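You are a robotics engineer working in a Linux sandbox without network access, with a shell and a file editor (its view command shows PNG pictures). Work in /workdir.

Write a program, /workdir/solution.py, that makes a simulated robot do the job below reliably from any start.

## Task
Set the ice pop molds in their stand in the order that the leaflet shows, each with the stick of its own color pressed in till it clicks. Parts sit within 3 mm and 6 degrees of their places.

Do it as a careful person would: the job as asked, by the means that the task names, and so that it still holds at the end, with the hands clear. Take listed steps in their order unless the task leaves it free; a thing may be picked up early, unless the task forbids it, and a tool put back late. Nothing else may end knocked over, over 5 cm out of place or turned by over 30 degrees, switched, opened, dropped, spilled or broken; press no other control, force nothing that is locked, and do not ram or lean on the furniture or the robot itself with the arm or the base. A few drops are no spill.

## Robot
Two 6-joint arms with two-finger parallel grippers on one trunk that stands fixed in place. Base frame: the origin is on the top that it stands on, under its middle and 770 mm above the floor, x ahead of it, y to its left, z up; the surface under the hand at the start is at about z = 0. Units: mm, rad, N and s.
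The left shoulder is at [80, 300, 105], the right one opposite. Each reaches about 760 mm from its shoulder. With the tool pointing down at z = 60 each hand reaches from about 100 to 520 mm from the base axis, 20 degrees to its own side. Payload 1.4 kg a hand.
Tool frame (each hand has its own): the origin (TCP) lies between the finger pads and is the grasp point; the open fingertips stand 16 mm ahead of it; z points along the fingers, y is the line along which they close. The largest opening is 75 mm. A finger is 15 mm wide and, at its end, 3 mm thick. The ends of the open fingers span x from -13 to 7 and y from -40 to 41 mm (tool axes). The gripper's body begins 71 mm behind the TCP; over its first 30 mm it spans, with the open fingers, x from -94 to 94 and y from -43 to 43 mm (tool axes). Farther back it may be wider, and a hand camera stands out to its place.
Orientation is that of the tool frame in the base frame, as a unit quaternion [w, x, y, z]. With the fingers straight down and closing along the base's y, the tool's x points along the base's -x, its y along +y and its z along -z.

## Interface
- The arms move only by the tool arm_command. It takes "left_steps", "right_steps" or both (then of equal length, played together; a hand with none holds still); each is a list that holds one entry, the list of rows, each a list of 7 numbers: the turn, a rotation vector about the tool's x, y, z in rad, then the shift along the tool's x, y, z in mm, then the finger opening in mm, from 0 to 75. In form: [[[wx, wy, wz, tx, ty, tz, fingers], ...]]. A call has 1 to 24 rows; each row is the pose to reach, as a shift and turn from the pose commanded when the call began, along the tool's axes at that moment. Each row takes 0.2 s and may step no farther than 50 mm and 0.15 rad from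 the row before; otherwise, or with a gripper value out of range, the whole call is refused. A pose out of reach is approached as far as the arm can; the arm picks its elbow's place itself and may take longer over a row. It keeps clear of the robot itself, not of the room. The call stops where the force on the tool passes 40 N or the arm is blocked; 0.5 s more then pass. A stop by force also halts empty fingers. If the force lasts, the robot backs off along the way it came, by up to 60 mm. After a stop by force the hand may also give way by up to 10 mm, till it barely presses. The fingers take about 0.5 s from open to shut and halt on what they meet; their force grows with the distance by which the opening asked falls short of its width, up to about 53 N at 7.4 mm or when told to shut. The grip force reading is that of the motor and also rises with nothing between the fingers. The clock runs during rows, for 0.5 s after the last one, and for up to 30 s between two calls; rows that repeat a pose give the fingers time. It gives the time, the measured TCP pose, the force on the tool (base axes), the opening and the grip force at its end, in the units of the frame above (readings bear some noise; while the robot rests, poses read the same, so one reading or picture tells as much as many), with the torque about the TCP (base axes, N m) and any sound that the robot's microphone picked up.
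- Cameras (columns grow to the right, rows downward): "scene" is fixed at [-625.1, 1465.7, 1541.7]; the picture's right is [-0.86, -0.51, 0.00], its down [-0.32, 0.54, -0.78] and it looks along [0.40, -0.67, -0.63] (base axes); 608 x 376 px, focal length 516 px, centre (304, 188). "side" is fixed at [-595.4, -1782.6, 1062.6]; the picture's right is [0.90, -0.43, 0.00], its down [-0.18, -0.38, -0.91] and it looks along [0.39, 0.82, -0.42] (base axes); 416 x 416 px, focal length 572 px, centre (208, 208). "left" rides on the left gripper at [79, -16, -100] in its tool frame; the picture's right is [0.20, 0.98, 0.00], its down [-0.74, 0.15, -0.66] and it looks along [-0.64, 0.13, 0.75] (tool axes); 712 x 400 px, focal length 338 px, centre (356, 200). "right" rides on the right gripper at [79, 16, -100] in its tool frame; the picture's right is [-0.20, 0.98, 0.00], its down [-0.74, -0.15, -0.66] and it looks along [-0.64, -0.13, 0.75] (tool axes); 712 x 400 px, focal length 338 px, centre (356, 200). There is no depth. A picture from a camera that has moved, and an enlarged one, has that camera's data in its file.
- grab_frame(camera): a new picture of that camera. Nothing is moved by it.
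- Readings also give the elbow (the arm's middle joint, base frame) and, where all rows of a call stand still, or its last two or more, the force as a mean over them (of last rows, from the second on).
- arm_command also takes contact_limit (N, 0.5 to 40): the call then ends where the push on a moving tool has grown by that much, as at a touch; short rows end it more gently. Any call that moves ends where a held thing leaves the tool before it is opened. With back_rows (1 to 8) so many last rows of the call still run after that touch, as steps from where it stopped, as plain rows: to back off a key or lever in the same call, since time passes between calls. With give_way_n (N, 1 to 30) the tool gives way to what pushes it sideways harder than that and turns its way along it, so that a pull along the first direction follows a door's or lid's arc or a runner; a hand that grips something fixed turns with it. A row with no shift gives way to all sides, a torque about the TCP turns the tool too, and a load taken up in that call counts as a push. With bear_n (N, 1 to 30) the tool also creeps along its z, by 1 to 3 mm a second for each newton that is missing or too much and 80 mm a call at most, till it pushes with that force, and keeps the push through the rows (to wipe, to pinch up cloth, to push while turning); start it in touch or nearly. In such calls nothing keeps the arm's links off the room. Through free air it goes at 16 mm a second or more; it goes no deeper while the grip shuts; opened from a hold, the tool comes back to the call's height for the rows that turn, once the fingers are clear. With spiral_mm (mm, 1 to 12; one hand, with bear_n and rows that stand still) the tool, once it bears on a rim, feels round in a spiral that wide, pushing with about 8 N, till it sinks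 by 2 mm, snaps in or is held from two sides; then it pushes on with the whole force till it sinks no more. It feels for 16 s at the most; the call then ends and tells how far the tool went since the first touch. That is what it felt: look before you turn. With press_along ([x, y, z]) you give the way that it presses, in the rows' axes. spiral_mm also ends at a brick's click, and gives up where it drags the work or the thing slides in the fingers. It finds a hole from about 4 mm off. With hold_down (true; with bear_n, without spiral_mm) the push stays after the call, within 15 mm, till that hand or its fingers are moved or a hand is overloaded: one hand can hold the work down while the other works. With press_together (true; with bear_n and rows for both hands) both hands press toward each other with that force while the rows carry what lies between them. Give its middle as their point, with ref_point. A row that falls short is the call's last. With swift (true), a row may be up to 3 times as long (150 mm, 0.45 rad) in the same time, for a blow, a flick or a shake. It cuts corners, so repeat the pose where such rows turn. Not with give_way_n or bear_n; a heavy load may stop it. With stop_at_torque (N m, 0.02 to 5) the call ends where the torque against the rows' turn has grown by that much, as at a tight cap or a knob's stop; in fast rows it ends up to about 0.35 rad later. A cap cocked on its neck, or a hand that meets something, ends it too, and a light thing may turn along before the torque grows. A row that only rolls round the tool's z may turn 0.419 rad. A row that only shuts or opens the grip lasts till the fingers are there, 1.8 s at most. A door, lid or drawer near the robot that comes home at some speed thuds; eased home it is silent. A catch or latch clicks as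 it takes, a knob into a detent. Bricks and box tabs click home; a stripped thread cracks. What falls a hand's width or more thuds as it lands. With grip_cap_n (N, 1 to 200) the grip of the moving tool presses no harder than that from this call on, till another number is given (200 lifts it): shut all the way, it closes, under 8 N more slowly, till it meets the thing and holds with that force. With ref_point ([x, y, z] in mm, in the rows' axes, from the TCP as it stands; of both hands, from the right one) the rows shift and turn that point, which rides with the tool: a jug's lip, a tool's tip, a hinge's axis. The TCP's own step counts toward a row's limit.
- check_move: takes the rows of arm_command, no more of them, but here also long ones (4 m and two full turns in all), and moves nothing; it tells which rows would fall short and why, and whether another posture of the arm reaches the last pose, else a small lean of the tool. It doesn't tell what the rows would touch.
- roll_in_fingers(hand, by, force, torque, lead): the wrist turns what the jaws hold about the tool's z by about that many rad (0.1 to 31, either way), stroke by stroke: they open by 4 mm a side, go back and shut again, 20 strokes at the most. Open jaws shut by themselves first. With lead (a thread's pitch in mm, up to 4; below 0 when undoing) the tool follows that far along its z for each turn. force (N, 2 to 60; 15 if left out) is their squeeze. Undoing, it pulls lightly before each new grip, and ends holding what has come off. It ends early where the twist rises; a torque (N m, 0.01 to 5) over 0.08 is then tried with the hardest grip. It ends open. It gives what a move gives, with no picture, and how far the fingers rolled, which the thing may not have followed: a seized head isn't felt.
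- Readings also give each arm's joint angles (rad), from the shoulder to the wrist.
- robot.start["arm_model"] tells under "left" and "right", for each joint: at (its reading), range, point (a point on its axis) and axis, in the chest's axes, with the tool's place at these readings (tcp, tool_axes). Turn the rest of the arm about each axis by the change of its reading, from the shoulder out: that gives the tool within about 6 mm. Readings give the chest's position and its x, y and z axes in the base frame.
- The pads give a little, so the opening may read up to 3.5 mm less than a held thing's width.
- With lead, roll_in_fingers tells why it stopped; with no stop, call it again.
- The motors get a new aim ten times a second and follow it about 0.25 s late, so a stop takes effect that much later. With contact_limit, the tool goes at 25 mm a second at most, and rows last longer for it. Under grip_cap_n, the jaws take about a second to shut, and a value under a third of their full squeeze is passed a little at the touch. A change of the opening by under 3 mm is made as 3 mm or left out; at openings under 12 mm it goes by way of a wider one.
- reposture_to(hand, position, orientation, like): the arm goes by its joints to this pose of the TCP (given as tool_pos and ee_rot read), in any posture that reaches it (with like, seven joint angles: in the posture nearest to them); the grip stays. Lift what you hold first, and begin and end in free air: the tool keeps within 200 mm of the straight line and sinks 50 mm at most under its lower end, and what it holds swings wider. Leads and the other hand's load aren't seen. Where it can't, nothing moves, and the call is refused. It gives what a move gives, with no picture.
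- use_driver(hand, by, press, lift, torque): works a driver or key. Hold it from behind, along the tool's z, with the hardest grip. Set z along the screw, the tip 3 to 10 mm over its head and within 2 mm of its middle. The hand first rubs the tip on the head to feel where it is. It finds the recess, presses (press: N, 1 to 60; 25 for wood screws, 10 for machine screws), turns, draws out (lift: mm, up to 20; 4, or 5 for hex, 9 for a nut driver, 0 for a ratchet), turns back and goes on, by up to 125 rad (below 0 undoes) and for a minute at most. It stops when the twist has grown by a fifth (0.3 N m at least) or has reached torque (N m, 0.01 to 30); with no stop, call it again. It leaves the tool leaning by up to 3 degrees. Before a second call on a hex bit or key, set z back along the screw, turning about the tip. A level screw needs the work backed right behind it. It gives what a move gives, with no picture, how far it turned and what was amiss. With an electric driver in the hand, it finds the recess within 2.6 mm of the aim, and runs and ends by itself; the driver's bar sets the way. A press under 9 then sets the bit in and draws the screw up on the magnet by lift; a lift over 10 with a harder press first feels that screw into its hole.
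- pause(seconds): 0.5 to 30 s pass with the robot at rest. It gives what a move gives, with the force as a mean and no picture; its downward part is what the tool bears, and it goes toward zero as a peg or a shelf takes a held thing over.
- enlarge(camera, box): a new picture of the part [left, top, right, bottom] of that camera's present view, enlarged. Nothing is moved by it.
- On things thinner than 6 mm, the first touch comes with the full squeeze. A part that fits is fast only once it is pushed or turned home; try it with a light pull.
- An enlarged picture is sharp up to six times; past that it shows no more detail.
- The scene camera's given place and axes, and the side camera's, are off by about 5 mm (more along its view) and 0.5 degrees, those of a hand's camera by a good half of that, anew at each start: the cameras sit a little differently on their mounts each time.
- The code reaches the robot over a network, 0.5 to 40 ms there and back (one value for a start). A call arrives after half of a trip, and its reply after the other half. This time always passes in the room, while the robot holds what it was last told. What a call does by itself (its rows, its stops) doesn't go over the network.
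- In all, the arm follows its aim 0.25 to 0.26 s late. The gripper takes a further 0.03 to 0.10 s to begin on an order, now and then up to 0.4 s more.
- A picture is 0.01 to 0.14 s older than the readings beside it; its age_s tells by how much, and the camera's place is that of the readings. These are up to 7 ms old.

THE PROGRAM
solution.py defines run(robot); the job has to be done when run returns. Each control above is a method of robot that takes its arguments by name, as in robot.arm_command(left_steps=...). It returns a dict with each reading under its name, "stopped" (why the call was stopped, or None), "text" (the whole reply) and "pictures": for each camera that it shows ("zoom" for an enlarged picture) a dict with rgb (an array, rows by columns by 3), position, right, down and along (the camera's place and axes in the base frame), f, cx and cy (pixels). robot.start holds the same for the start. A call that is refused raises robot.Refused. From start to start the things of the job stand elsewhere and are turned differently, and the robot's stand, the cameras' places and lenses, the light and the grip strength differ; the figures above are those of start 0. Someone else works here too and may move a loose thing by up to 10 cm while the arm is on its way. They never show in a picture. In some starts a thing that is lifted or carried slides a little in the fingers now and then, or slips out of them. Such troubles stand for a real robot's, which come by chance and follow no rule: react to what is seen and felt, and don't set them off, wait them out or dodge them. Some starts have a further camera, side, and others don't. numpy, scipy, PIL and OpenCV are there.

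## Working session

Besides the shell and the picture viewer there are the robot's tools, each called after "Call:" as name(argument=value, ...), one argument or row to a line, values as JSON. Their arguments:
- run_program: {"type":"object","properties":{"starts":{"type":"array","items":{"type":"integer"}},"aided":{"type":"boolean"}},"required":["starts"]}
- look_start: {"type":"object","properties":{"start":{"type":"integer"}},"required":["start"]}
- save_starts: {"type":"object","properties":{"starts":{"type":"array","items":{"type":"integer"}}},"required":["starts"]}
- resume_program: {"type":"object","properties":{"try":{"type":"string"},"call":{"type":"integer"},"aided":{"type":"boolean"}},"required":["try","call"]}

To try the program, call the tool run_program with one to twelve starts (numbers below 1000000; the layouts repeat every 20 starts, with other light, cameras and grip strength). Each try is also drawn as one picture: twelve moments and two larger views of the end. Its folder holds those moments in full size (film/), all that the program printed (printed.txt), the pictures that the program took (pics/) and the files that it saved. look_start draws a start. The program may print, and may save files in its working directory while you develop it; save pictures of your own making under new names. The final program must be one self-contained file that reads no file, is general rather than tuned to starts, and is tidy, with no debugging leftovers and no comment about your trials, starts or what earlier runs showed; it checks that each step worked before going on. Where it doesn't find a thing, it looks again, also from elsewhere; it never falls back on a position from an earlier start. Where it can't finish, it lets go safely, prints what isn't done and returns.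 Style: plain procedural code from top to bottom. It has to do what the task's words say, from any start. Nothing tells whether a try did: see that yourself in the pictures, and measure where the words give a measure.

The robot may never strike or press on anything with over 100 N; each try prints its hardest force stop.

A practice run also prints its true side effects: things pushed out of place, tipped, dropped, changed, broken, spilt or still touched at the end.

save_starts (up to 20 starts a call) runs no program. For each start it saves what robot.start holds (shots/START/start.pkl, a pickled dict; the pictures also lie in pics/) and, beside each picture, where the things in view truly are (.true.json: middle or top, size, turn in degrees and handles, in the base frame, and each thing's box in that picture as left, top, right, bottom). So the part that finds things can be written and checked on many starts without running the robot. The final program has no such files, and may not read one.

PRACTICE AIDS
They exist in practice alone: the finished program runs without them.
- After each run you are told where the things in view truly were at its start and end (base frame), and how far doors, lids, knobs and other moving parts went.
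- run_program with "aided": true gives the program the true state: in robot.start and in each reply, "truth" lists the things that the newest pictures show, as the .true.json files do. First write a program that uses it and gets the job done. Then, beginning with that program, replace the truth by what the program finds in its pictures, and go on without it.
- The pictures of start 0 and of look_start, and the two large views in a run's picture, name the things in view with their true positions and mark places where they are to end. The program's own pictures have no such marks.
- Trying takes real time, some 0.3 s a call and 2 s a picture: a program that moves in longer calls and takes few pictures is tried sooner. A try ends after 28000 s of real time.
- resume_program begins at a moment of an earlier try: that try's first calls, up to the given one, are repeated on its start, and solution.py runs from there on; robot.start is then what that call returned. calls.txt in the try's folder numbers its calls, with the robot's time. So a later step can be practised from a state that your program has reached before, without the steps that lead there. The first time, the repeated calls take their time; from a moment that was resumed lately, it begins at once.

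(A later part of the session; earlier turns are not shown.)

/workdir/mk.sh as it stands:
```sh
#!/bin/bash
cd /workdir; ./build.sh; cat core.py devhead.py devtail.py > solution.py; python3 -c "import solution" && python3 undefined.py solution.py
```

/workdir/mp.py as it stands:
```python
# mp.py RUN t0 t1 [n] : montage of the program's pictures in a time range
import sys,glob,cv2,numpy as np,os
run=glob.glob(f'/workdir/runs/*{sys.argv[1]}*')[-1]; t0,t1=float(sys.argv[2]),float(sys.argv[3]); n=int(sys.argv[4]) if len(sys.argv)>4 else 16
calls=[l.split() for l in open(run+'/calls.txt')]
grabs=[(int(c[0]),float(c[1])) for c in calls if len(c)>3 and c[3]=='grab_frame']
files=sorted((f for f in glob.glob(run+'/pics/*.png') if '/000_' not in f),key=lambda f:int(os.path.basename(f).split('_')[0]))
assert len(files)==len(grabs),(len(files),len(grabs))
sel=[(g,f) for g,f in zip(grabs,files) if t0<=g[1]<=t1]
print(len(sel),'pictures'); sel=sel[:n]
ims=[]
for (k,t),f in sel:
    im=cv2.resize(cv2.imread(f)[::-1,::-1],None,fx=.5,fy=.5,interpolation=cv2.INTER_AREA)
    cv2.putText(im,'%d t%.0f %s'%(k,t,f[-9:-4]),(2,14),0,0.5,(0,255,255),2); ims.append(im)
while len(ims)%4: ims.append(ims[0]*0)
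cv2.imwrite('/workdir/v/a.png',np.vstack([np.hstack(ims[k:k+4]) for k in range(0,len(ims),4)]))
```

```bash
cd /workdir && cat devhead.py devtail.py rep.py ed.py build.sh
```

```text
# ================================================================ DEV
import pickle as _pickle, traceback as _tb, sys as _sys
np.set_printoptions(precision=1, suppress=True, linewidth=200)
class Rec:
    def __init__(s, robot):
        s._r = robot; s.start = robot.start; s.Refused = robot.Refused; s.log = []
    def __getattr__(s, name):
        f = getattr(s._r, name)
        def call(**kw):
            try:
                r = f(**kw)
            except s.Refused as e:
                s.log.append((name, kw, ('refused', str(e)))); raise
            c = dict(r)
            if 'pictures' in c:
                c['pictures'] = {k: {a: b for a, b in p.items() if a != 'rgb'} for k, p in c['pictures'].items()}
            s.log.append((name, kw, c))
            return r
        return call
    def save(s):
        _pickle.dump((s.start, s.log), open('log.pkl', 'wb'))
def yaw(T): return (np.degrees(np.arctan2(T[1,0],T[0,0]))+90)%180-90
def fmt(T): return '%s r%s' % (T[:3,3], turn_vector(T[:3,:3])/DEG)
def tru(reply, name):
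    t = reply.get('truth') or []
    if isinstance(t, dict): t = t.get('things', [])
    for x in t:
        if x['name'] == '%s ice pop %s' % name: return (x['centre'], x['yaw'], x['tilt'], x['foot_top_z'])
def terr(job, name, arm=None):
    t = tru(job.robot.log[-1][2], name) if not isinstance(job.robot.log[-1][2], tuple) else None
    if t is None or (arm is None and name not in job.things): return None
    T = job.things[name] if arm is None else tool_now(job, arm) @ arm.held.pose
    e = carried(T, (0, 0, -LENGTH[name[1]] / 2)) - t[0]
    if np.linalg.norm(e) > 8 or t[2] > 10: return '%s TRUE %s' % (e, t)
    return np.r_[e, (yaw(T) - t[1] - 90 + 90) % 180 - 90]
_OUT = []
def DBG(job, arm, tag, view=None, **kw):
    def f(v):
        if isinstance(v, (float, np.floating)): return '%.2f' % v
        if isinstance(v, tuple) and len(v) == 2 and isinstance(v[0], float): return '%.2f/%d' % v
        return str(v)
    line = "%d t%.0f %s %s" % (len(job.robot.log) if job else 0, job.reply["time"] if job else 0, tag, ' '.join('%s=%s' % (k, f(v)) for k, v in kw.items()))
    _OUT.append(line)
    if _HOOK and job: _HOOK(job, arm, tag, view, line)
_HOOK = None
_run = run
def run(robot):
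    robot = Rec(robot)
    try:
        _run(robot)
    except Exception:
        _OUT.append(_tb.format_exc()[-700:]); print(_OUT[-1][-200:])
    robot.save(); open('dbg.txt', 'w').write('\n'.join(_OUT) + '\n')
# replay a recorded run offline:  rep.py RUN [pattern ...] -> draws the views whose debug line matches
import sys,glob,pickle,cv2,re,importlib.util,os,numpy as np
run=sys.argv[1]; run=glob.glob(f'/workdir/runs/*{run}*')[-1]
pat=sys.argv[2] if len(sys.argv)>2 else None
src=os.environ.get('SRC',run+'/solution.py')
spec=importlib.util.spec_from_file_location('sol',src); S=importlib.util.module_from_spec(spec); spec.loader.exec_module(S)
start,log=pickle.load(open(run+'/log.pkl','rb'))
files={c:sorted((f for f in glob.glob(f'{run}/pics/*_{c}.png') if '/000_' not in f),key=lambda f:int(os.path.basename(f).split('_')[0])) for c in ('left','right','scene','side','zoom')}
class End(BaseException): pass
class Replay:
    class Refused(Exception): pass
    def __init__(s): s.start=start; s.i=0; s.n={c:0 for c in files}
    def __getattr__(s,name):
        def call(**kw):
            if s.i>=len(log): raise End()
            n,k,r=log[s.i]; s.i+=1
            if n!=name: print('DIVERGED at',s.i,n,name); raise End()
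            if isinstance(r,tuple): raise s.Refused(r[1])
            r=dict(r)
            if r.get('pictures'):
                r['pictures']={c:dict(p) for c,p in r['pictures'].items()}
                for c,p in r['pictures'].items():
                    p['rgb']=cv2.imread(files[c][s.n[c]])[...,::-1].copy(); s.n[c]+=1
            return r
        return call
ims=[]
def draw(job,arm,view,line):
    im=np.ascontiguousarray(view.image.astype(np.uint8)[...,::-1])
    def dots(pix,ok,col):
        for p,o in zip(pix,ok): cv2.circle(im,tuple(np.round(np.clip(p,-1e4,1e4)*8).astype(int).tolist()),6,col if o else (0,0,255),-1,cv2.LINE_AA,3)
    for n,(pts,nor,off,clear) in S.measure_things(job,view,view.camera,dict(job.things),3).items():
        dots(S.project(view,view.camera,pts),clear&(np.abs(off)<1.6),(0,255,0) if n=='stand' else (255,255,255))
    if arm is not None and arm.held is not None and hasattr(view,'fingers'):
        for h in S.part_hulls(view,view.mount,arm.held.name,arm.held.pose,True): cv2.polylines(im,[np.round(h).astype(np.int32)],True,(255,255,0),1)
    im=np.ascontiguousarray(im[::-1,::-1]); cv2.rectangle(im,(0,0),(712,18),(0,0,0),-1); cv2.putText(im,line[:90],(2,13),0,0.45,(255,255,255),1)
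    return im
def hook(job,arm,tag,view,line):
    if os.environ.get('V'): print(line)
    if pat and view is not None and re.search(pat,line): ims.append(draw(job,arm,view,line))
    if (os.environ.get('STOP') and len(job.robot.log)>=int(os.environ['STOP'])) or os.environ.get('TAG')==tag:
        G['job']=job;G['arm']=arm;G['view']=view; raise End()
G={}
S._HOOK=hook; S.Rec.save=lambda s:None
os.chdir('/tmp')
try: S.run(Replay())
except End: pass
if ims:
    ims=ims[-int(os.environ.get('N',6)):]; cols=2 if len(ims)<=6 else 3
    while len(ims)%cols: ims.append(np.zeros_like(ims[0]))
    cv2.imwrite('/workdir/v/a.png',np.vstack([np.hstack(ims[k:k+cols]) for k in range(0,len(ims),cols)]))
if os.environ.get('POST'): exec(open(os.environ['POST']).read())
def sub(p,a,b,new):
    s=open(p).read(); i=s.index(a); j=s.index(b,i) if b else len(s); open(p,'w').write(s[:i]+new+s[j:])
def rep(p,a,b):
    s=open(p).read(); assert a in s,(p,a); open(p,'w').write(s.replace(a,b))
#!/bin/bash
# concatenates the parts into core.py
cd /workdir
python3 - <<'PY'
import glob
parts=[open(f).read().strip('\n') for f in sorted(glob.glob('src/[0-9]_*.py'))]
open('core.py','w').write('\n\n\n'.join(parts)+'\n')
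PY
```

```bash
cd /workdir && python3 mp.py 048_start96 215 345 24 && awk '$2>235 && $2<295' runs/048_start96/calls.txt | cut -c1-200 | tr '\n' ';'
```

```text
20 pictures
203 235.2 s arm_command;204 235.2 s grab_frame;205 240.5 s arm_command;206 240.5 s check_move;207 240.5 s check_move;208 242.5 s arm_command;209 242.5 s grab_frame;210 244.2 s arm_command;211 244.3 s grab_frame;212 245.2 s arm_command;213 246.2 s arm_command;214 247.6 s arm_command;215 252.7 s arm_command;216 252.7 s grab_frame;217 253.9 s arm_command;218 259.0 s arm_command;219 259.8 s arm_command;220 261.1 s arm_command;221 262.0 s arm_command;222 263.1 s arm_command;223 264.3 s arm_command;224 265.2 s arm_command;225 267.1 s arm_command;226 269.9 s arm_command;227 269.9 s grab_frame;228 272.9 s arm_command;229 275.6 s arm_command;230 275.6 s grab_frame;231 275.9 s check_move;232 280.5 s arm_command;233 280.5 s grab_frame;234 280.8 s check_move;235 284.7 s arm_command;236 284.8 s grab_frame;237 285.0 s check_move;238 287.5 s arm_command;239 287.5 s grab_frame;240 289.9 s check_move;241 289.9 s check_move;242 292.5 s arm_command;243 292.5 s grab_frame;244 294.0 s arm_command;245 294.0 s grab_frame;
```

View /workdir/v/a.png

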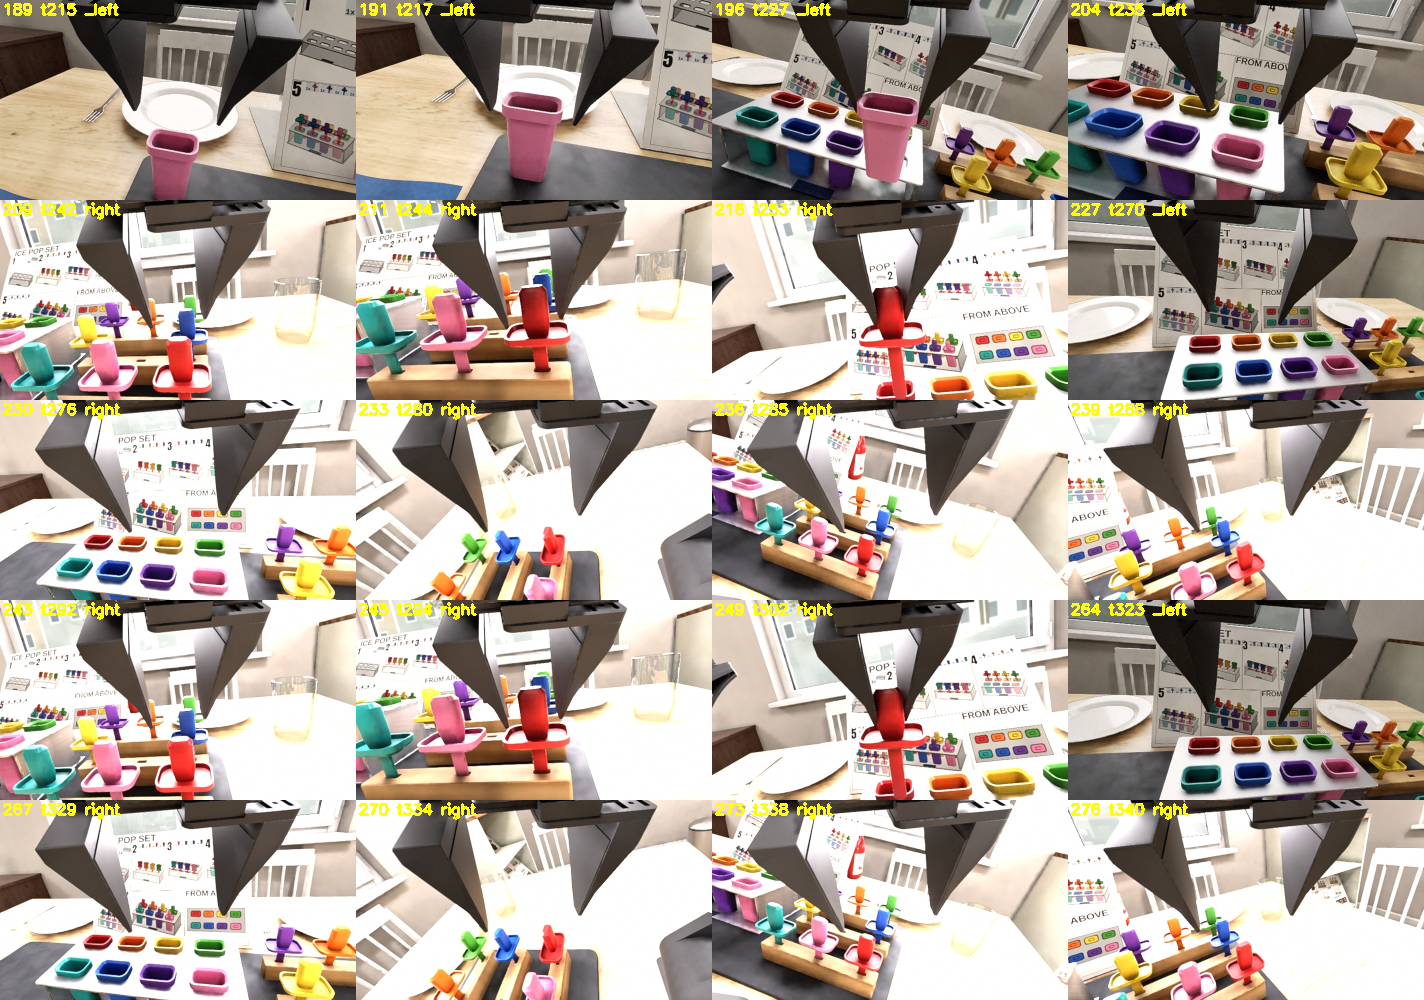

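```bash
cd /workdir && cat src/4_map.py src/6_survey.py
```

```text
# ---------------------------------------------------------------- the map of things

NAMES = ["stand"] + [(colour, kind) for kind in SHAPES for colour in COLOURS]
STATES = 48 + 6 * len(NAMES)
WIDE = (26, 22, 17, 12, 8, 5, 3, 3)


def new_job(robot):
    arms = {hand: new_arm(robot.start, hand, 24 * k) for k, hand in enumerate(HANDS)}
    return SimpleNamespace(
        robot=robot, reply=robot.start, arms=arms, covariance=None, things={}, rails={},
        last_seen={}, blocked=[], readings=[], order=None, snaps=0, stand_moved=False,
        done=set(), clicked=set(), lost=set(), stuck=set(), troubles={})


def spread_of(across, up, lean, spin):
    return np.diag(np.array([across, across, up, lean * DEG, lean * DEG, spin * DEG]) ** 2)


def index_of(name):
    return 48 + 6 * NAMES.index(name) + np.arange(6)


def remember(job, name, frame, spread):
    """Put a thing on the map, forgetting what was known of it."""
    index = index_of(name)
    job.covariance[index] = job.covariance[:, index] = 0
    job.covariance[np.ix_(index, index)] = spread
    job.things[name] = frame


def remember_on(job, name, frame, base, spread):
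    """Put a thing on the map that rests on another and shares its errors."""
    remember(job, name, frame, spread)
    link = np.eye(STATES)
    link[np.ix_(index_of(name), index_of(base))] = np.eye(6)
    lever = frame[:3, 3] - job.things[base][:3, 3]
    link[np.ix_(index_of(name)[:3], index_of(base)[3:])] = np.cross(np.eye(3), lever).T
    job.covariance = link @ job.covariance @ link.T


def forget(job, name):
    if name in job.things:
        job.last_seen[name] = carried(job.things.pop(name), MIDDLE)
    job.done.discard(name)


def twin_of(name):
    return name[0], "stick" if name[1] == "mold" else "mold"


def near_twin(job, name):
    """Whether the other part of this colour may be so near as to blur a mapped part's outline."""
    twin = job.things.get(twin_of(name))
    return twin is None or np.linalg.norm((twin[:3, 3] - job.things[name][:3, 3])[:2]) < 70


def measure_things(job, view, camera, frames, span):
    """The edges of all mapped things in the view, nearer ones hiding those behind."""
    distance = {name: np.linalg.norm(frame[:3, 3] - camera[:3, 3])
                for name, frame in frames.items() if name != "stand"}
    hulls = {name: part_hulls(view, camera, name, frames[name]) for name in distance}
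    hidden, edges = view.hidden.copy(), {}
    for name in sorted(distance, key=distance.get):
        twin = hulls.get(twin_of(name), ())
        if distance[name] < 400 and hulls[name]:
            edges[name] = part_edges(job, view, camera, name, frames[name], span, hidden, twin)
        paint(hidden, hulls[name], 2)
    if "stand" in frames:
        edges["stand"] = stand_edges(view, camera, frames["stand"], span, view.hidden)
    return {name: found for name, found in edges.items() if len(found[0]) >= 8}


def fit_map(job, arm, view, spans, ignored, start=0):
    """Fit the camera and all mapped things to a view together; the map stays as it is."""
    prior = np.zeros((STATES + 6, STATES + 6))
    prior[:STATES, :STATES], prior[STATES:, STATES:] = job.covariance, np.diag(PLAY ** 2)
    to_camera = np.zeros((6, STATES + 6))
    to_camera[:, arm.index], to_camera[:, STATES:] = camera_slopes(arm, view.angles), np.eye(6)
    change = np.zeros(STATES + 6)
    change[:STATES] = start
    for span in (*spans, None):
        errors = arm.errors + change[arm.index]
        camera = true_tool(arm, view.angles, errors) @ true_mount(arm, errors)
        camera = nudged(camera, change[STATES:])
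        frames = {name: nudged(frame, change[index_of(name)]) for name, frame in job.things.items()}
        edges = measure_things(job, view, camera, frames, span or 3)
        if span is None:
            break
        gain, pull = np.zeros_like(prior), np.zeros(STATES + 6)
        for name, (points, normals, offsets, clear) in edges.items():
            if name not in ignored:
                slopes = -edge_slopes(view, camera, points, normals, camera[:3, 3]) @ to_camera
                slopes[:, index_of(name)] = edge_slopes(
                    view, camera, points, normals, frames[name][:3, 3])
                weighted = slopes.T * edge_weights(offsets, clear, span)
                gain += weighted @ slopes
                pull += weighted @ offsets
        posterior = np.linalg.solve(np.eye(STATES + 6) + prior @ gain, prior)
        change = posterior @ (pull + gain @ change)
    seen = {name: (agreeing(view, camera, points, offsets, clear).mean(), len(points))
            for name, (points, _, offsets, clear) in edges.items()}
    return SimpleNamespace(errors=errors, camera=camera, frames=frames, seen=seen, change=change,
                           covariance=(posterior + posterior.T)[:STATES, :STATES] / 2)


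def fits(name, share):
    return share > (0.4 if name == "stand" else 0.55)


def track(job, arm, view, spans=(10, 7, 5, 3, 3), start=0):
    """Update the map from a view. Things that don't match their outline don't count."""
    fit = fit_map(job, arm, view, spans, (), start)
    misfits = [name for name, (share, _) in fit.seen.items() if not fits(name, share)]
    if misfits:
        fit = fit_map(job, arm, view, spans, misfits, start)
    job.covariance = fit.covariance
    for other in job.arms.values():
        other.errors = other.errors + fit.change[other.index]
    job.things = fit.frames
    view.camera, view.seen = fit.camera, fit.seen


def confirmed(view, name, least=25):
    share, count = view.seen.get(name, (0, 0))
    return count >= least and fits(name, share)


def missed(view, name):
    """Whether a thing should show well in the view, and doesn't."""
    share, count = view.seen.get(name, (0, 0))
    return (count >= 50 and share < 0.25) or (count >= 20 and share < 0.1)


def stand_support(job, view):
    """How well the view matches the outlines of the stand and of the parts in it."""
    seen = [(0.5, 60)] + [view.seen[name] for name in ["stand", *job.done] if name in view.seen]
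    return sum(share * count for share, count in seen) / sum(count for _, count in seen)


def stand_missed(job, view):
    return stand_support(job, view) < 0.33


def take_view(job, arm):
    picture = job.robot.grab_frame(camera=arm.hand)["pictures"][arm.hand]
    angles = joint_readings(job, arm, picture_pose(picture) @ inverse(arm.stated_mount))
    mount = true_mount(arm, arm.errors)
    camera = true_tool(arm, angles, arm.errors) @ mount
    view = new_view(picture, camera, mount, job.reply[arm.hand + "_gripper_width"])
    view.angles, view.seen, view.mount = angles, {}, mount
    if arm.held is not None:
        view.fingers = view.hidden.copy()
        paint(view.hidden, part_hulls(view, mount, arm.held.name, arm.held.pose, True), 4)
    return view


# ---------------------------------------------------------------- finding things

SCALE = 3  # Shapes are matched in pictures this many times smaller.


def shrunk(image):
    return cv2.blur(image.astype(np.float32), (SCALE, SCALE))[::SCALE, ::SCALE]


def colour_patches(job, view, name):
    """Patches of a part's colour that its twin doesn't explain, and where it could show at all."""
    covered, twin = view.hidden.copy(), twin_of(name)
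    if twin in job.things:
        paint(covered, part_hulls(view, view.camera, twin, job.things[twin]), 3)
    unclear = sum(view.maps[colour] for colour in COLOURS if colour != name[0]) > 0.5
    unclear |= (view.value > 0.93) & (view.maps[name[0]] <= 0.5)
    free = ((view.maps[name[0]] > 0.5) & (covered == 0)).astype(np.uint8)
    count, labels, stats, middles = cv2.connectedComponentsWithStats(
        cv2.morphologyEx(free, cv2.MORPH_CLOSE, np.ones((7, 7))))
    areas = stats[:, cv2.CC_STAT_AREA]
    patches = [(shrunk(labels == label), middles[label])
               for label in 1 + np.argsort(-areas[1:])[:3] if areas[label] > 300]
    return patches, shrunk((covered == 0) * (1 - 0.7 * unclear))


def slide_outline(view, name, frame, patch, visible, slack=10):
    """Slide a part's outline over a patch; gives the best overlap and its middle's pixel then."""
    hulls = part_hulls(view, view.camera, name, frame)
    pixel = project(view, view.camera, carried(frame, MIDDLE))
    if len(hulls) < 2 or np.ptp(np.vstack(hulls), axis=0).max() > 600:
        return 0.0, pixel
    corner = np.floor(np.vstack(hulls).min(0) / SCALE).astype(int)
    size = np.ceil(np.vstack(hulls).max(0) / SCALE).astype(int) - corner + 1
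    stencil = paint(np.zeros(size[::-1], np.uint8), [hull / SCALE - corner for hull in hulls])
    window = np.float32([[1, 0, slack - corner[0]], [0, 1, slack - corner[1]]])
    covered, shown = (
        cv2.matchTemplate(cv2.warpAffine(image, window, tuple(size + 2 * slack)),
                          stencil.astype(np.float32), cv2.TM_CCORR) for image in (patch, visible))
    overlap = covered / (shown + patch.sum() - covered + 0.1 * (stencil.sum() - shown) + 1)
    row, column = np.unravel_index(np.argmax(overlap), overlap.shape)
    return overlap[row, column], pixel + SCALE * (np.array([column, row]) - slack)


def point_at_height(view, pixel, height):
    way = ray(view, pixel)
    distance = np.clip((height - view.camera[2, 3]) / min(way[2], -1e-3), 40, 700)
    return view.camera[:3, 3] + distance * way


def standing_match(job, view, name):
    """How well a standing part can cover a patch of its colour, and its pose then."""
    patches, visible = colour_patches(job, view, name)
    height, best = STANDING_Z[name[1]], (0.0, None)
    for patch, middle in patches:
        for spin in np.arange(-90, 90, 30) * DEG:
            overlap, pixel = 1.0, middle
            for _ in range(3):
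                place = point_at_height(view, pixel, height + MIDDLE[2])
                frame = pose(turn(spin * UP), (*place[:2], height))
                if overlap < 0.3 or np.linalg.norm(place - view.camera[:3, 3]) > 380:
                    break
                overlap, pixel = slide_outline(view, name, frame, patch, visible)
            else:
                best = max(best, (overlap, frame), key=lambda match: match[0])
    return best


def shows_plainly(job, view, fit, name):
    """Whether much of a part's outline shows, and matches; nearly all, if it's mapped elsewhere."""
    share, count = fit.seen.get(name, (0, 0))
    whole = silhouette(view, fit.camera, shown_solids(name, fit.frames[name]))[1]
    if name in job.things:
        in_picture = in_sight(np.zeros_like(view.hidden), whole).all()
        return in_picture and share > 0.8 and count > max(25, 0.6 * len(whole))
    return share > 0.6 and count > max(25, 0.44 * len(whole))


def update_parts(job, arm, view):
    """Drop the parts that are gone from their places, and map those that stand elsewhere."""
    job.stand_moved |= stand_missed(job, view)
    for name in NAMES[1:]:
        settled = name in job.done and (job.stand_moved or near_twin(job, name))
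        if not settled and missed(view, name):
            forget(job, name)
    certain = [*job.done, arm.held and arm.held.name]
    certain += [name for name in view.seen if confirmed(view, name, 8)]
    trial = SimpleNamespace(things=dict(job.things), covariance=job.covariance.copy())
    found, spans = {}, (14, 12, 10, 8, 6, 4, 3)
    for colour in COLOURS:
        matches = [(*standing_match(job, view, (colour, kind)), (colour, kind))
                   for kind in SHAPES if (colour, kind) not in certain]
        overlap, frame, name = max(matches, key=lambda match: match[0], default=(0, None, None))
        if overlap > 0.55:
            found[name] = frame, spread_of(20, 0.3, 0.1 if name[1] == "mold" else 1, 15)
            remember(trial, name, *found[name])
    fit = fit_map(trial, arm, view, spans, ()) if found else None
    added = [name for name in found if shows_plainly(job, view, fit, name)]
    for name in added:
        remember(job, name, *found[name])
    if added:
        track(job, arm, view, (*spans, 3))
    job.rails.update({name: job.things[name] for name in added if name[1] == "stick"})


def meeting_point(views, pixels):
    """Where the rays through these pixels come closest to each other."""
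    ways = [ray(view, pixel) for view, pixel in zip(views, pixels)]
    flats = [np.eye(3) - np.outer(way, way) / (way @ way) for way in ways]
    places = [flat @ view.camera[:3, 3] for flat, view in zip(flats, views)]
    return np.linalg.solve(sum(flats) + 1e-9 * np.eye(3), sum(places))


def all_attitudes():
    for lean in np.arange(0, 181, 22.5) * DEG:
        for heading in np.linspace(0, 2 * np.pi, max(1, round(16 * np.sin(lean))), endpoint=False):
            for spin in np.arange(0, 180, 30) * DEG:
                yield turn(heading * UP) @ turn([0, lean, 0]) @ turn(spin * UP)


def levelled(kind, frame):
    """The nearest pose in which a part could rest on a flat top."""
    ups = [frame[:3, :3] @ (turn(np.array(attitude) * DEG)[2] * [side, side, 1])
           for attitude in RESTING[kind] for side in (1, -1)]
    up = max(ups, key=lambda way: way[2])
    return turned_about(frame, carried(frame, MIDDLE), np.cross(up, UP))


def free_pose(job, views, name, spot):
    """The pose of a part that lies near spot in any attitude, from several views, or None.

    A pose in a hole, at rest or on the map is preferred unless another fits clearly better.
    """
    used, masks, pixels = [], [], []
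    for view in views:
        patches, visible = colour_patches(job, view, name)
        patches = [(patch, pixel) for patch, pixel in patches if np.linalg.norm(
            np.cross(ray(view, pixel), spot - view.camera[:3, 3])) < 80]
        if patches:
            used.append(view)
            masks.append((sum(patch for patch, _ in patches), visible))
            pixels.append(patches[0][1])
    if len(used) < 2:
        return job.things.get(name)

    def matched(rotation, middle):
        frame = pose(rotation, middle - rotation @ MIDDLE)
        overlaps, slid = zip(*(slide_outline(view, name, frame, *mask)
                               for view, mask in zip(used, masks)))
        return np.mean(overlaps), rotation, meeting_point(used, slid)

    def edges_in(view, frame, span):
        return part_edges(job, view, view.camera, name, frame, span, view.blocked)

    def judged(start, spread, spans):
        share, frame = fit_body(used, start, spread, edges_in, spans)
        overlap = np.mean([slide_outline(view, name, frame, *mask, 0)[0]
                           for view, mask in zip(used, masks)])
        return share, overlap, frame

    middle = meeting_point(used, pixels)
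    for view in used:
        view.blocked = view.hidden.copy()
        for other, frame in job.things.items():
            nearer = depths(view.camera, carried(frame, MIDDLE)) < depths(view.camera, middle) + 10
            if other not in ("stand", name) and (nearer or other == twin_of(name)):
                paint(view.blocked, part_hulls(view, view.camera, other, frame), 2)
    for hole in HOLES if name[1] == "mold" else ():
        frame = job.things["stand"] @ shift(*(hole + COLLAR * UP))
        DBG(job, None, 'hole', share=judged(frame, spread_of(1, 0.3, 0.3, 1), (4, 3, 3))[0]) if np.linalg.norm((frame[:3, 3] - middle)[:2]) < 45 else 0
        if judged(frame, spread_of(1, 0.3, 0.3, 1), (4, 3, 3))[0] > 0.55:
            return frame
    matches = [matched(rotation, middle) for rotation in all_attitudes()]
    matches = [matched(*match[1:]) for match in sorted(matches, key=lambda match: -match[0])[:40]]
    share, overlap, frame = max(
        (judged(pose(rotation, middle - rotation @ MIDDLE), spread_of(8, 8, 12, 12),
                (12, 12, 9, 9, 6, 6, 4, 3, 3))
         for _, rotation, middle in sorted(matches, key=lambda match: -match[0])[:10]),
        key=lambda fit: fit[0] + fit[1])
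    DBG(job, None, 'free', share=share, overlap=overlap, views=len(used), pose=fmt(frame), mid=carried(frame, (0, 0, -LENGTH[name[1]] / 2)), lean=lean_of(frame), truth=tru(job.reply, name))
    for start in (levelled(name[1], frame), job.things.get(name)):
        if start is not None:
            rival = judged(start, spread_of(3, 1.5, 0.3, 4), (8, 6, 4, 3, 3))
            DBG(job, None, 'rival', share=rival[0], overlap=rival[1], lean=lean_of(rival[2]))
            if rival[0] + rival[1] > share + overlap - 0.1:
                share, overlap, frame = rival
    return frame if share > 0.55 and share + overlap > 1.1 else None


def stand_guesses(view, height):
    """The poses at this height at which the view, laid flat, best shows the plate's pattern."""
    cell, origin = 2.0, np.array([60.0, -400.0])
    grid = np.stack(np.meshgrid(np.arange(270), np.arange(400), indexing="ij"), axis=2)
    floor = np.dstack([origin + cell * grid, np.full(grid.shape[:2], height)])
    pixels, away = project(view, view.camera, floor), depths(view.camera, floor)
    usable = in_sight(view.hidden | view.coloured, pixels.reshape(-1, 2)).reshape(away.shape)
    usable = cv2.erode((usable & (away > 30) & (away < 400)).astype(np.uint8), np.ones((3, 3)))
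    slopes = np.dstack(np.gradient(cv2.GaussianBlur(sample(view.grey, pixels), (0, 0), 1.0)))
    slopes *= (usable / (np.linalg.norm(slopes, axis=2) + 0.05))[..., None]
    slopes = cv2.GaussianBlur(slopes, (0, 0), 1.0)
    spins, scores = np.arange(-90, 90, 3) * DEG, []
    for spin in spins:
        plate, *holes = (
            (corners @ turn(spin * UP).T)[:, 1::-1] / cell + 82
            for corners in [STAND_BOX[:20]] + [hole + ring(24, 44, 8, 0) for hole in HOLES])
        stencil = paint(np.zeros((165, 165), np.uint8), [plate])
        stencil = stencil - paint(np.zeros_like(stencil), holes)
        pattern = np.dstack(np.gradient(stencil.astype(np.float32)))
        scores.append(cv2.matchTemplate(slopes, pattern, cv2.TM_CCORR))
    best, best_spin = np.max(scores, axis=0), spins[np.argmax(scores, axis=0)]
    peaks = np.argwhere(best == cv2.dilate(best, np.ones((15, 15))))
    return [pose(turn(best_spin[tuple(at)] * UP), (*(origin + cell * (at + 82)), height))
            for at in sorted(peaks, key=lambda at: -best[tuple(at)])[:8]]


def find_stand(view):
    """The stand's pose as the camera makes it out, with the arm's errors in it, or None."""
    def edges_in(view, frame, span):
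        return stand_edges(view, view.camera, frame, span, view.hidden)

    best = 25, None
    for offset in (0, -12, 12, -24, 24):
        for guess in stand_guesses(view, PLATE_Z + offset):
            share, frame = fit_body([view], guess, spread_of(10, 8, 3, 3), edges_in, WIDE[1:])
            score = (share - 0.6) * len(edges_in(view, frame, 3)[0])
            best = max(best, (score, frame), key=lambda match: match[0])
    DBG(None, None, 'stand', score=best[0])
    return best[1]
# ---------------------------------------------------------------- the leaflet

def leaflet_blobs(job, view):
    """Colour blobs that are no mapped part: colour, direction (right, up) and angular size."""
    covered = view.hidden.copy()
    for name, frame in job.things.items():
        if name != "stand":
            paint(covered, part_hulls(view, view.camera, name, frame), 2)
    blobs = []
    for colour in COLOURS:
        mask = ((view.maps[colour] > 0.5) & (covered == 0)).astype(np.uint8)
        for contour in cv2.findContours(mask, cv2.RETR_EXTERNAL, cv2.CHAIN_APPROX_NONE)[0]:
            if 30 < cv2.contourArea(contour) < 4000:
                ways = np.c_[(contour[:, 0] - view.centre) / view.focal, np.ones(len(contour))]
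                ways = ways @ view.camera[:3, :3].T
                if ways[:, 0].min() > 0.2:
                    flat = np.c_[-ways[:, 1], ways[:, 2]] / ways[:, :1]
                    moments = cv2.moments(cv2.convexHull(1000 * flat.astype(np.float32)))
                    middle = np.array([moments["m10"], moments["m01"]]) / moments["m00"]
                    blobs.append((colour, middle, np.sqrt(moments["m00"])))
    return blobs


def read_leaflet(job, view):
    """The colours of the leaflet's plan from above, hole by hole, or None."""
    blobs = leaflet_blobs(job, view)
    if len(blobs) < 8:
        return None
    colours, middles, sizes = (np.array(column) for column in zip(*blobs))
    cells = np.array([(column, row) for row in range(2) for column in range(4)], float)
    best = 0.1, None
    for middle, size in zip(middles, sizes):
        steps = middles - middle
        near = steps[np.abs(np.linalg.norm(steps, axis=1) / size - 1.8) < 0.9]
        for right in near[near[:, 0] > np.abs(near[:, 1])]:
            for down in near[-near[:, 1] > np.abs(near[:, 0])]:
                expected = middle + (cells - [1, 0]) @ [right, down]
                chosen = np.linalg.norm(expected[:, None] - middles, axis=2).argmin(1)
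                if len(set(colours[chosen])) < 8:
                    continue
                plane = cv2.findHomography(cells, middles[chosen])[0]
                if plane is not None:
                    fitted = cv2.perspectiveTransform(cells[None], plane)[0]
                    miss = np.abs(fitted - middles[chosen]).max() / size
                    miss += 0.2 * np.abs(np.diff(np.log(sizes[chosen]).reshape(2, 4))).max()
                    if miss < best[0]:
                        best = miss, [str(colour) for colour in colours[chosen]]
    return best[1]


# ---------------------------------------------------------------- looking round

# Tool poses to look from, for the left hand: x, y, z, heading and tilt.
LOOKOUTS = [(300, 300, 195, 0, 15), (215, 300, 190, 0, 12), (270, 380, 190, -10, 18),
            (290, 330, 185, -55, 22), (270, 140, 200, -60, 20), (270, 60, 195, -15, 20)]
# Further ones, for what may have fallen beside the others.
BYWAYS = [(230, 190, 195, -75, 20), (250, 30, 200, -80, 28), (220, 220, 190, 60, 15),
          (330, 370, 190, 55, 18), (370, 200, 195, 0, 20)]
WORK_AREA = np.array([(110, -560), (490, 560)])


def look(job, arm, spans=(12, 9, 6, 4, 3, 3)):
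    view = take_view(job, arm)
    track(job, arm, view, spans)
    return view


def lookout(arm, x, y, z, heading, tilt):
    return raised(arm, pointing((x, arm.side * y, z), arm.side * heading, tilt))


def remember_stand(job, frame):
    """Map the stand roughly, with the parts that are seated in it."""
    remember(job, "stand", frame, spread_of(20, 0.5, 0.1, 5))
    for name in NAMES[1:]:
        if name in job.done:
            remember_seated(job, name)


def lock_on_stand(job, arm, view):
    """Map the stand from a view or, if the other arm has, make this arm agree with that."""
    found, known = find_stand(view), "stand" in job.things
    if found is None and not known:
        return
    if found is None:
        found = job.things["stand"]
    elif not known:
        level = turn(np.arctan2(found[1, 0], found[0, 0]) * UP)
        remember_stand(job, pose(level, (*found[:2, 3], PLATE_Z)))
    at_stand = np.eye(6)
    at_stand[:3, 3:] = np.cross(np.eye(3), found[:3, 3] - view.camera[:3, 3]).T
    slopes = np.zeros((6, STATES))
    slopes[:, arm.index] = -at_stand @ camera_slopes(arm, view.angles)
    slopes[:, index_of("stand")] = np.eye(6)
    miss = gap(job.things["stand"], found)
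    pull = np.linalg.solve(slopes @ job.covariance @ slopes.T + np.diag(PLAY ** 2), miss)
    start = job.covariance @ slopes.T @ pull
    share, count = fit_map(job, arm, view, WIDE[2:], NAMES[1:], start).seen.get("stand", (0, 0))
    arm.knows_stand = share > 0.68 and count > 80 and miss @ pull < 30
    DBG(job, arm, 'lock', share=share, count=count, maha=miss @ pull, miss=miss * [1, 1, 1, 57, 57, 57])
    if arm.knows_stand:
        track(job, arm, view, WIDE[2:], start)
    elif not known:
        job.things = {}


def survey(job, arm, lookouts):
    """Map what this hand's camera finds on its side and in the middle, and read the leaflet."""
    waiting = []
    take_turn(job, arm)
    for place in lookouts:
        travel(job, arm, lookout(arm, *place))
        waiting.append(take_view(job, arm))
        if not arm.knows_stand and place[1] < 200:
            lock_on_stand(job, arm, waiting[-1])
        while arm.knows_stand and waiting:
            view = waiting.pop()
            track(job, arm, view, WIDE)
            update_parts(job, arm, view)
            order = read_leaflet(job, view)
            if order:
                job.readings.append(tuple(order))
            DBG(job, arm, 'survey', view=view, n=len(job.things), stand=view.seen.get('stand'))


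def views_of(job, arm, spot):
    """Look at a spot from up to three sides."""
    outward = spot - arm.points[0]
    views = []
    for aside in (-45, 45, 0, -85, 85):
        heading = np.arctan2(outward[1], outward[0]) / DEG + aside
        goal = raised(arm, backed(pointing((*spot[:2], 210), heading, 12), 70))
        if len(views) < 3 and robot_agrees(job, arm, goal):
            travel(job, arm, goal)
            views.append(look(job, arm))
            update_parts(job, arm, views[-1])
            DBG(job, arm, 'close', view=views[-1], spot=spot)
    return views


def examine(job, name, spot):
    """Find a part near a spot or under it, however it lies, even if its upper side glares."""
    spot = np.minimum(spot, (np.inf, np.inf, 75))
    views = views_of(job, nearest_arms(job, spot)[0], spot)
    frame = free_pose(job, views, name, spot)
    if frame is None:
        frame = free_pose(job, [altered(view, maps=view.glare_maps) for view in views], name, spot)
    if frame is None:
        job.things.pop(name, None)
    else:
        remember(job, name, frame, spread_of(1.5, 1.5, 2, 2))
    return views


def sightings(job, view, name):
    """Spots in the work area where a patch of the part's colour shows."""
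    spots = [point_at_height(view, pixel, 50) for _, pixel in colour_patches(job, view, name)[0]]
    return [spot for spot in spots if (np.clip(spot[:2], *WORK_AREA) == spot[:2]).all()]


def search(job, name):
    """Look for a part where it was last seen, then everywhere."""
    tried = [job.last_seen[name]] if name in job.last_seen else []
    views = examine(job, name, tried[0]) if tried else []
    arms = nearest_arms(job, job.last_seen.get(name, np.zeros(3)))
    stops = [(arm, place) for arm in arms for place in LOOKOUTS + BYWAYS]
    while name not in job.things:
        spots = [spot for view in views for spot in sightings(job, view, name)
                 if all(np.linalg.norm((spot - other)[:2]) > 45 for other in tried)]
        if spots and len(tried) < 12:
            tried.append(spots[0])
            examine(job, name, spots[0])
        elif stops:
            arm, place = stops.pop(0)
            if robot_agrees(job, arm, lookout(arm, *place)):
                travel(job, arm, lookout(arm, *place))
                views = [look(job, arm)]
                update_parts(job, arm, views[0])
                DBG(job, arm, 'search', view=views[0], truth=tru(job.reply, name))
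        else:
            raise Trouble("it can't be found")


def map_table(job):
    """Map all things afresh, from more places if the stand or the leaflet is hard to make out."""
    job.things, job.stand_moved = {}, True
    job.covariance = np.diag(np.r_[ARM_SPREAD, ARM_SPREAD, np.zeros(STATES - 48)] ** 2)
    for arm in job.arms.values():
        arm.knows_stand = False
    for lookouts in (LOOKOUTS, BYWAYS + LOOKOUTS, LOOKOUTS[::-1]):
        for arm in job.arms.values():
            if not arm.knows_stand or not job.readings:
                attempted(survey, job, arm, lookouts)
    for (name, one), (other, another) in combinations(list(job.rails.items()), 2):
        across, along, _ = carried(inverse(one), another[:3, 3])
        if name in NAMES and other in NAMES and abs(across) < 10 and 90 < abs(along) < 170:
            job.rails[name, other] = one @ shift(0, along / 2, 0)
    DBG(job, None, 'surveyed', missing=[n for n in NAMES if n not in job.things], readings=len(job.readings), kinds=len(set(job.readings)))
    if not all(arm.knows_stand for arm in job.arms.values()):
        raise Trouble("the stand can't be found")
    job.stand_moved = False
```

```bash
cd /workdir && cp -r src src_v7 && ./mk.sh && cat src/3_see.py
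```

```text
# ---------------------------------------------------------------- outlines in pictures

def balanced(rgb):
    """The picture with its colour cast taken out, judged by its greyish parts."""
    image = rgb.astype(np.float32)
    pixels = image[::4, ::4].reshape(-1, 3)
    pixels = pixels[(pixels.max(1) > 30) & (pixels.max(1) < 245)]
    gains = np.ones(3, np.float32)
    for limit in (0.25, 0.15, 0.1):
        scaled = pixels * gains
        grey = pixels[np.ptp(scaled, axis=1) < limit * scaled.max(1)]
        if len(grey) > 200:
            gains = np.median(grey.mean(1, keepdims=True) / grey, axis=0)
    return np.minimum(image * gains, 255)


def new_view(picture, camera, mount, opening):
    """A picture prepared for measuring: colour maps, and a mask of the hand's own fingers."""
    image = balanced(picture["rgb"])
    smooth = cv2.GaussianBlur(image, (0, 0), 0.6)
    hue, saturation, value = cv2.split(cv2.cvtColor(smooth / 255, cv2.COLOR_RGB2HSV))
    lit = np.clip(saturation * value / 0.04 - 1, 0, 1)
    maps, glare_maps = {}, {}
    level = np.round(value * 255).astype(np.uint8)
    for colour, limits in COLOURS.items():
        low, high, least = (np.interp(np.linspace(0, 1, 256), LEVELS, row).astype(np.float32)[level]
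                            for row in limits)
        off_band = np.abs((hue - (low + high) / 2 + 180) % 360 - 180) - (high - low) / 2
        maps[colour] = (np.clip(0.5 - off_band / 4, 0, 1) * lit
                        * np.clip((saturation - least) / 0.12 + 0.5, 0, 1))
        pale = (off_band < 4) & (saturation > least * 0.6) & (value > 0.88)
        near = cv2.dilate((maps[colour] > 0.5).astype(np.float32), np.ones((45, 45)))
        glare_maps[colour] = np.maximum(maps[colour], 0.55 * near * pale)
    view = SimpleNamespace(
        image=image, maps=maps, glare_maps=glare_maps, value=value,
        grey=np.log(smooth.min(2) + 20), camera=camera, focal=picture["f"],
        centre=np.array([picture["cx"], picture["cy"]]) - 0.5,
        hidden=np.zeros(hue.shape, np.uint8))
    view.coloured = cv2.dilate((sum(maps.values()) > 0.5).astype(np.uint8), np.ones((5, 5)))
    paint(view.hidden, [hull_of(view, mount, piece) for piece in finger_solids(opening)], 2)
    view.hidden[330:] = 1
    return view


def altered(view, **changes):
    return SimpleNamespace(**{**vars(view), **changes})


def depths(camera, points):
    return (points - camera[:3, 3]) @ camera[:3, 2]


def project(view, camera, points):
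    local = (points - camera[:3, 3]) @ camera[:3, :3]
    return local[..., :2] / np.maximum(local[..., 2:], 5) * view.focal + view.centre


def ray(view, pixel):
    return view.camera[:3, :3] @ np.r_[(np.array(pixel) - view.centre) / view.focal, 1]


def hull_of(view, camera, points):
    return cv2.convexHull(project(view, camera, points).astype(np.float32))[:, 0]


def paint(mask, hulls, rim=0):
    for hull in hulls:
        corners = np.round(np.clip(hull, -3000, 3000) * 8).astype(np.int32)
        cv2.fillConvexPoly(mask, corners, 1, shift=3)
        if rim:
            cv2.polylines(mask, [corners], True, 1, 2 * rim + 1, shift=3)
    return mask


def sample(image, pixels):
    pixels = pixels.astype(np.float32)
    return cv2.remap(image, pixels[..., 0], pixels[..., 1], cv2.INTER_LINEAR,
                     borderMode=cv2.BORDER_REPLICATE)


def in_sight(mask, pixels):
    """Which pixels lie in the picture and off the mask."""
    limits = np.array(mask.shape[::-1]) - 5
    inside = ((pixels > 4) & (pixels < limits)).all(1)
    columns, rows = np.round(pixels[inside]).astype(int).T
    inside[inside] = mask[rows, columns] == 0
    return inside


def beyond_hull(hull, pixels):
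    """How far pixels lie outside a convex outline (below zero inside)."""
    sides = np.roll(hull, -1, axis=0) - hull
    normals = sides[:, ::-1] * [1, -1] / (np.linalg.norm(sides, axis=1)[:, None] + 1e-9)
    return (pixels @ normals.T - (hull * normals).sum(1)).max(1)


def outline(view, camera, corners, step=4.0):
    """Points along a convex solid's outline, with their pixels and outward normals."""
    flat = project(view, camera, corners)
    first = cv2.convexHull(flat.astype(np.float32), returnPoints=False).ravel()
    second = np.roll(first, -1)
    sides = flat[second] - flat[first]
    lengths = np.linalg.norm(sides, axis=1) + 1e-9
    ends = np.cumsum(lengths)
    along = np.arange(step / 2, min(ends[-1], 5000), step)
    side = np.searchsorted(ends, along)
    share = 1 - (ends[side] - along) / lengths[side]
    near, far = (np.maximum(depths(camera, corners[end[side]]), 5) for end in (first, second))
    weight = (share * near / (share * near + (1 - share) * far))[:, None]
    points = corners[first[side]] * (1 - weight) + corners[second[side]] * weight
    normals = sides[side][:, ::-1] * [1, -1] / lengths[side, None]
    return points, flat[first[side]] + sides[side] * share[:, None], normals


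def silhouette(view, camera, solids, others=()):
    """The outline of several solids together, less what runs inside the other hulls."""
    hulls = [hull_of(view, camera, piece) for piece in solids]
    pieces = []
    for k, piece in enumerate(solids):
        points, pixels, normals = outline(view, camera, piece)
        keep = np.ones(len(points), bool)
        for hull in hulls[:k] + hulls[k + 1:] + list(others):
            keep &= beyond_hull(hull, pixels) > 1.5
        pieces.append((points[keep], pixels[keep], normals[keep]))
    return [np.concatenate(column) for column in zip(*pieces)]


def profiles(image, pixels, normals, span):
    steps = np.arange(-span, span + 0.5)
    return sample(image, pixels[:, None] + steps[:, None] * normals[:, None])


def peak(values, index):
    """Where each row peaks near its index, to a fraction of a step."""
    rows = np.arange(len(values))
    before, at, after = (values[rows, index + k] for k in (-1, 0, 1))
    bend = np.minimum(before - 2 * at + after, -1e-6)
    return index + np.clip(0.5 * (before - after) / bend, -0.7, 0.7)


def colour_edges(view, colour_map, pixels, normals, span):
    """How far along each normal the colour ends, and whether it clearly does."""
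    member = profiles(colour_map, pixels, normals, span + 4)
    three = (member[:, :-2] + member[:, 1:-1] + member[:, 2:]) / 3
    drop = three[:, 1:-5] - three[:, 5:-1]
    best = np.argmax(drop * (1 - 0.3 * np.linspace(-1, 1, 2 * span + 1) ** 2), axis=1)
    shades = profiles(view.image, pixels, normals, span + 3)
    contrast = np.linalg.norm(shades[:, 2:] - shades[:, :-2], axis=2)
    rows = np.arange(len(pixels))
    sharpest = best + 1 + np.argmax(contrast[rows[:, None], best[:, None] + [1, 2, 3]], axis=1)
    return peak(contrast, sharpest) - span - 2, drop[rows, best] > 0.35


def shade_edges(grey, pixels, normals, span):
    """How far along each normal the picture turns darker, and whether it clearly does."""
    shades = profiles(grey, pixels, normals, span + 2)
    drop = shades[:, :-2] - shades[:, 2:]
    score = np.minimum(drop, 0.3 + 0.2 * drop)[:, 1:-1]
    best = 1 + np.argmax(score * (1 - 0.5 * np.linspace(-1, 1, 2 * span + 1) ** 2), axis=1)
    return peak(drop, best) - span - 1, drop[np.arange(len(pixels)), best] > 0.08


def edge_slopes(view, camera, points, normals, origin):
    """How far outline points move along their normals as their body is nudged about origin."""
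    local = (points - camera[:3, 3]) @ camera[:3, :3]
    slopes = np.c_[normals, -(normals * local[:, :2]).sum(1) / local[:, 2]]
    slopes = slopes * (view.focal / local[:, 2:]) @ camera[:3, :3].T
    return np.c_[slopes, np.cross(points - origin, slopes)]


def edge_weights(offsets, clear, span):
    """Robust weights; a wide search is trusted less."""
    return clear / (1 + (offsets / max(0.8, span / 3)) ** 2) / max(1.5, span / 3) ** 2


def agreeing(view, camera, points, offsets, clear):
    """Which outline points have their edge within a millimetre."""
    return clear & (np.abs(offsets) < np.maximum(1.6, view.focal / depths(camera, points)))


def fit_body(views, start, spread, edges_in, spans):
    """Fit one body's pose to its edges; spread is the covariance of the start's error."""
    change = np.zeros(6)
    for span in spans:
        frame, gain, pull, agreed = nudged(start, change), np.zeros((6, 6)), np.zeros(6), []
        for view in views:
            points, normals, offsets, clear = edges_in(view, frame, span)
            agreed += list(agreeing(view, view.camera, points, offsets, clear))
            slopes = edge_slopes(view, view.camera, points, normals, frame[:3, 3])
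            weighted = slopes.T * edge_weights(offsets, clear, span)
            gain, pull = gain + weighted @ slopes, pull + weighted @ offsets
        change = np.linalg.solve(np.eye(6) + spread @ gain, spread @ (pull + gain @ change))
    return sum(agreed) / max(len(agreed), 20 * len(views)), nudged(start, change)


NO_EDGES = np.zeros((0, 3)), np.zeros((0, 2)), np.zeros(0), np.zeros(0, bool)


def calibrate_mount(arm, picture, opening):
    """Find where the camera truly sits from the outline of the open fingers."""
    view = new_view(picture, arm.mount, arm.mount, opening)
    dark = np.log(cv2.GaussianBlur(view.image.max(2), (0, 0), 0.6) + 60)

    def edges_in(view, frame, span):
        solids = [carried(frame, piece) for piece in finger_solids(opening)]
        points, pixels, normals = silhouette(view, view.camera, solids)
        keep = pixels[:, 1] < 265
        offsets, clear = shade_edges(-dark, pixels[keep], normals[keep], span)
        return points[keep], normals[keep], offsets, clear

    spread = np.diag(np.r_[[3.0] * 3, [0.15 * DEG] * 3] ** 2)
    spans = (24, 20, 16, 12, 9, 6, 4, 3, 3)
    share, fingers = fit_body([view], np.eye(4), spread, edges_in, spans)
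    if share > 0.6:
        arm.mount = inverse(fingers) @ arm.mount
    return share > 0.6


def stand_outline(view, camera, frame):
    """Edge points of the plate and its holes; the normals point off the plate's face."""
    rims = [outline(view, camera, carried(frame, STAND_BOX[:20]), 5.0)]
    if depths(camera, carried(frame, STAND_BOX[:20])).min() < 10:
        corners = carried(frame, STAND_BOX[:20])
        sides = np.roll(corners, -1, axis=0) - corners
        long = np.flatnonzero(np.linalg.norm(sides, axis=1) > 50)
        points = np.vstack([corners[k] + np.linspace(0, 1, 60)[:, None] * sides[k] for k in long])
        ahead = np.repeat(sides[long], 60, axis=0) * 0.001
        keep = depths(camera, points) > 30
        pixels = project(view, camera, points[keep])
        along = project(view, camera, (points + ahead)[keep]) - pixels
        normals = along[:, ::-1] * [-1, 1] / np.linalg.norm(along, axis=1)[:, None]
        rims = [(points[keep], pixels, normals)]
    for hole in HOLES:
        lips = [carried(frame, hole + ring(*sizes))
                for sizes in ((24.2, 43.6, 7.8, -0.9), (26, 45.4, 8.7, 0))]
        if depths(camera, lips[0]).min() > 30:
            for lip, other in (lips, lips[::-1]):
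                points, pixels, normals = outline(view, camera, lip)
                keep = beyond_hull(hull_of(view, camera, other), pixels) < 0
                rims.append((points[keep], pixels[keep], -normals[keep]))
    return [np.concatenate(column) for column in zip(*rims)]


def stand_edges(view, camera, frame, span, hidden):
    points, pixels, normals = stand_outline(view, camera, frame)
    keep = in_sight(hidden | view.coloured, pixels) & (depths(camera, points) < 420)
    if not keep.any():
        return NO_EDGES
    return points[keep], normals[keep], *shade_edges(view.grey, pixels[keep], normals[keep], span)


def behind_stand(job, camera, points):
    """Which points the stand hides, or blurs with their mirror image in its plate."""
    if "stand" not in job.things:
        return np.zeros(len(points), bool)
    to_stand = inverse(job.things["stand"])
    starts = carried(to_stand, points)
    ways = carried(to_stand, camera[:3, 3]) - starts + 1e-9
    low, high = (STAND_BOX.min(0) - starts) / ways, (STAND_BOX.max(0) + 2 * UP - starts) / ways
    enter, leave = np.minimum(low, high).max(1), np.maximum(low, high).min(1)
    return (enter < leave) & (leave > 0) & (enter < 1)


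def shown_solids(name, frame, in_hand=False):
    """A part's solids, without the blade of a stick that stands in something."""
    solids = SHAPES[name[1]]
    if name[1] == "stick" and not in_hand and lean_of(frame) < 30:
        solids = solids[:2]
    return [carried(frame, piece) for piece in solids]


def part_edges(job, view, camera, name, frame, span, hidden, others=(), in_hand=False):
    solids = shown_solids(name, frame, in_hand)
    if depths(camera, np.vstack(solids)).min() < 20:
        return NO_EDGES
    points, pixels, normals = silhouette(view, camera, solids, others)
    keep = in_sight(hidden, pixels)
    if not in_hand:
        keep &= ~behind_stand(job, camera, points)
    if name[1] == "stick":
        keep &= depths(frame, points) < -2.5  # The handle's top glares.
    if not keep.any():
        return NO_EDGES
    points, pixels, normals = points[keep], pixels[keep], normals[keep]
    maps = view.maps if in_hand or lean_of(frame) < 30 else view.glare_maps
    offsets, clear = colour_edges(view, maps[name[0]], pixels, normals, span)
    clear &= in_sight(hidden, pixels + normals * offsets[:, None])
    return points, normals, offsets, clear


def part_hulls(view, camera, name, frame, in_hand=False):
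    return [hull_of(view, camera, piece) for piece in shown_solids(name, frame, in_hand)
            if depths(camera, piece).min() > 10]
```

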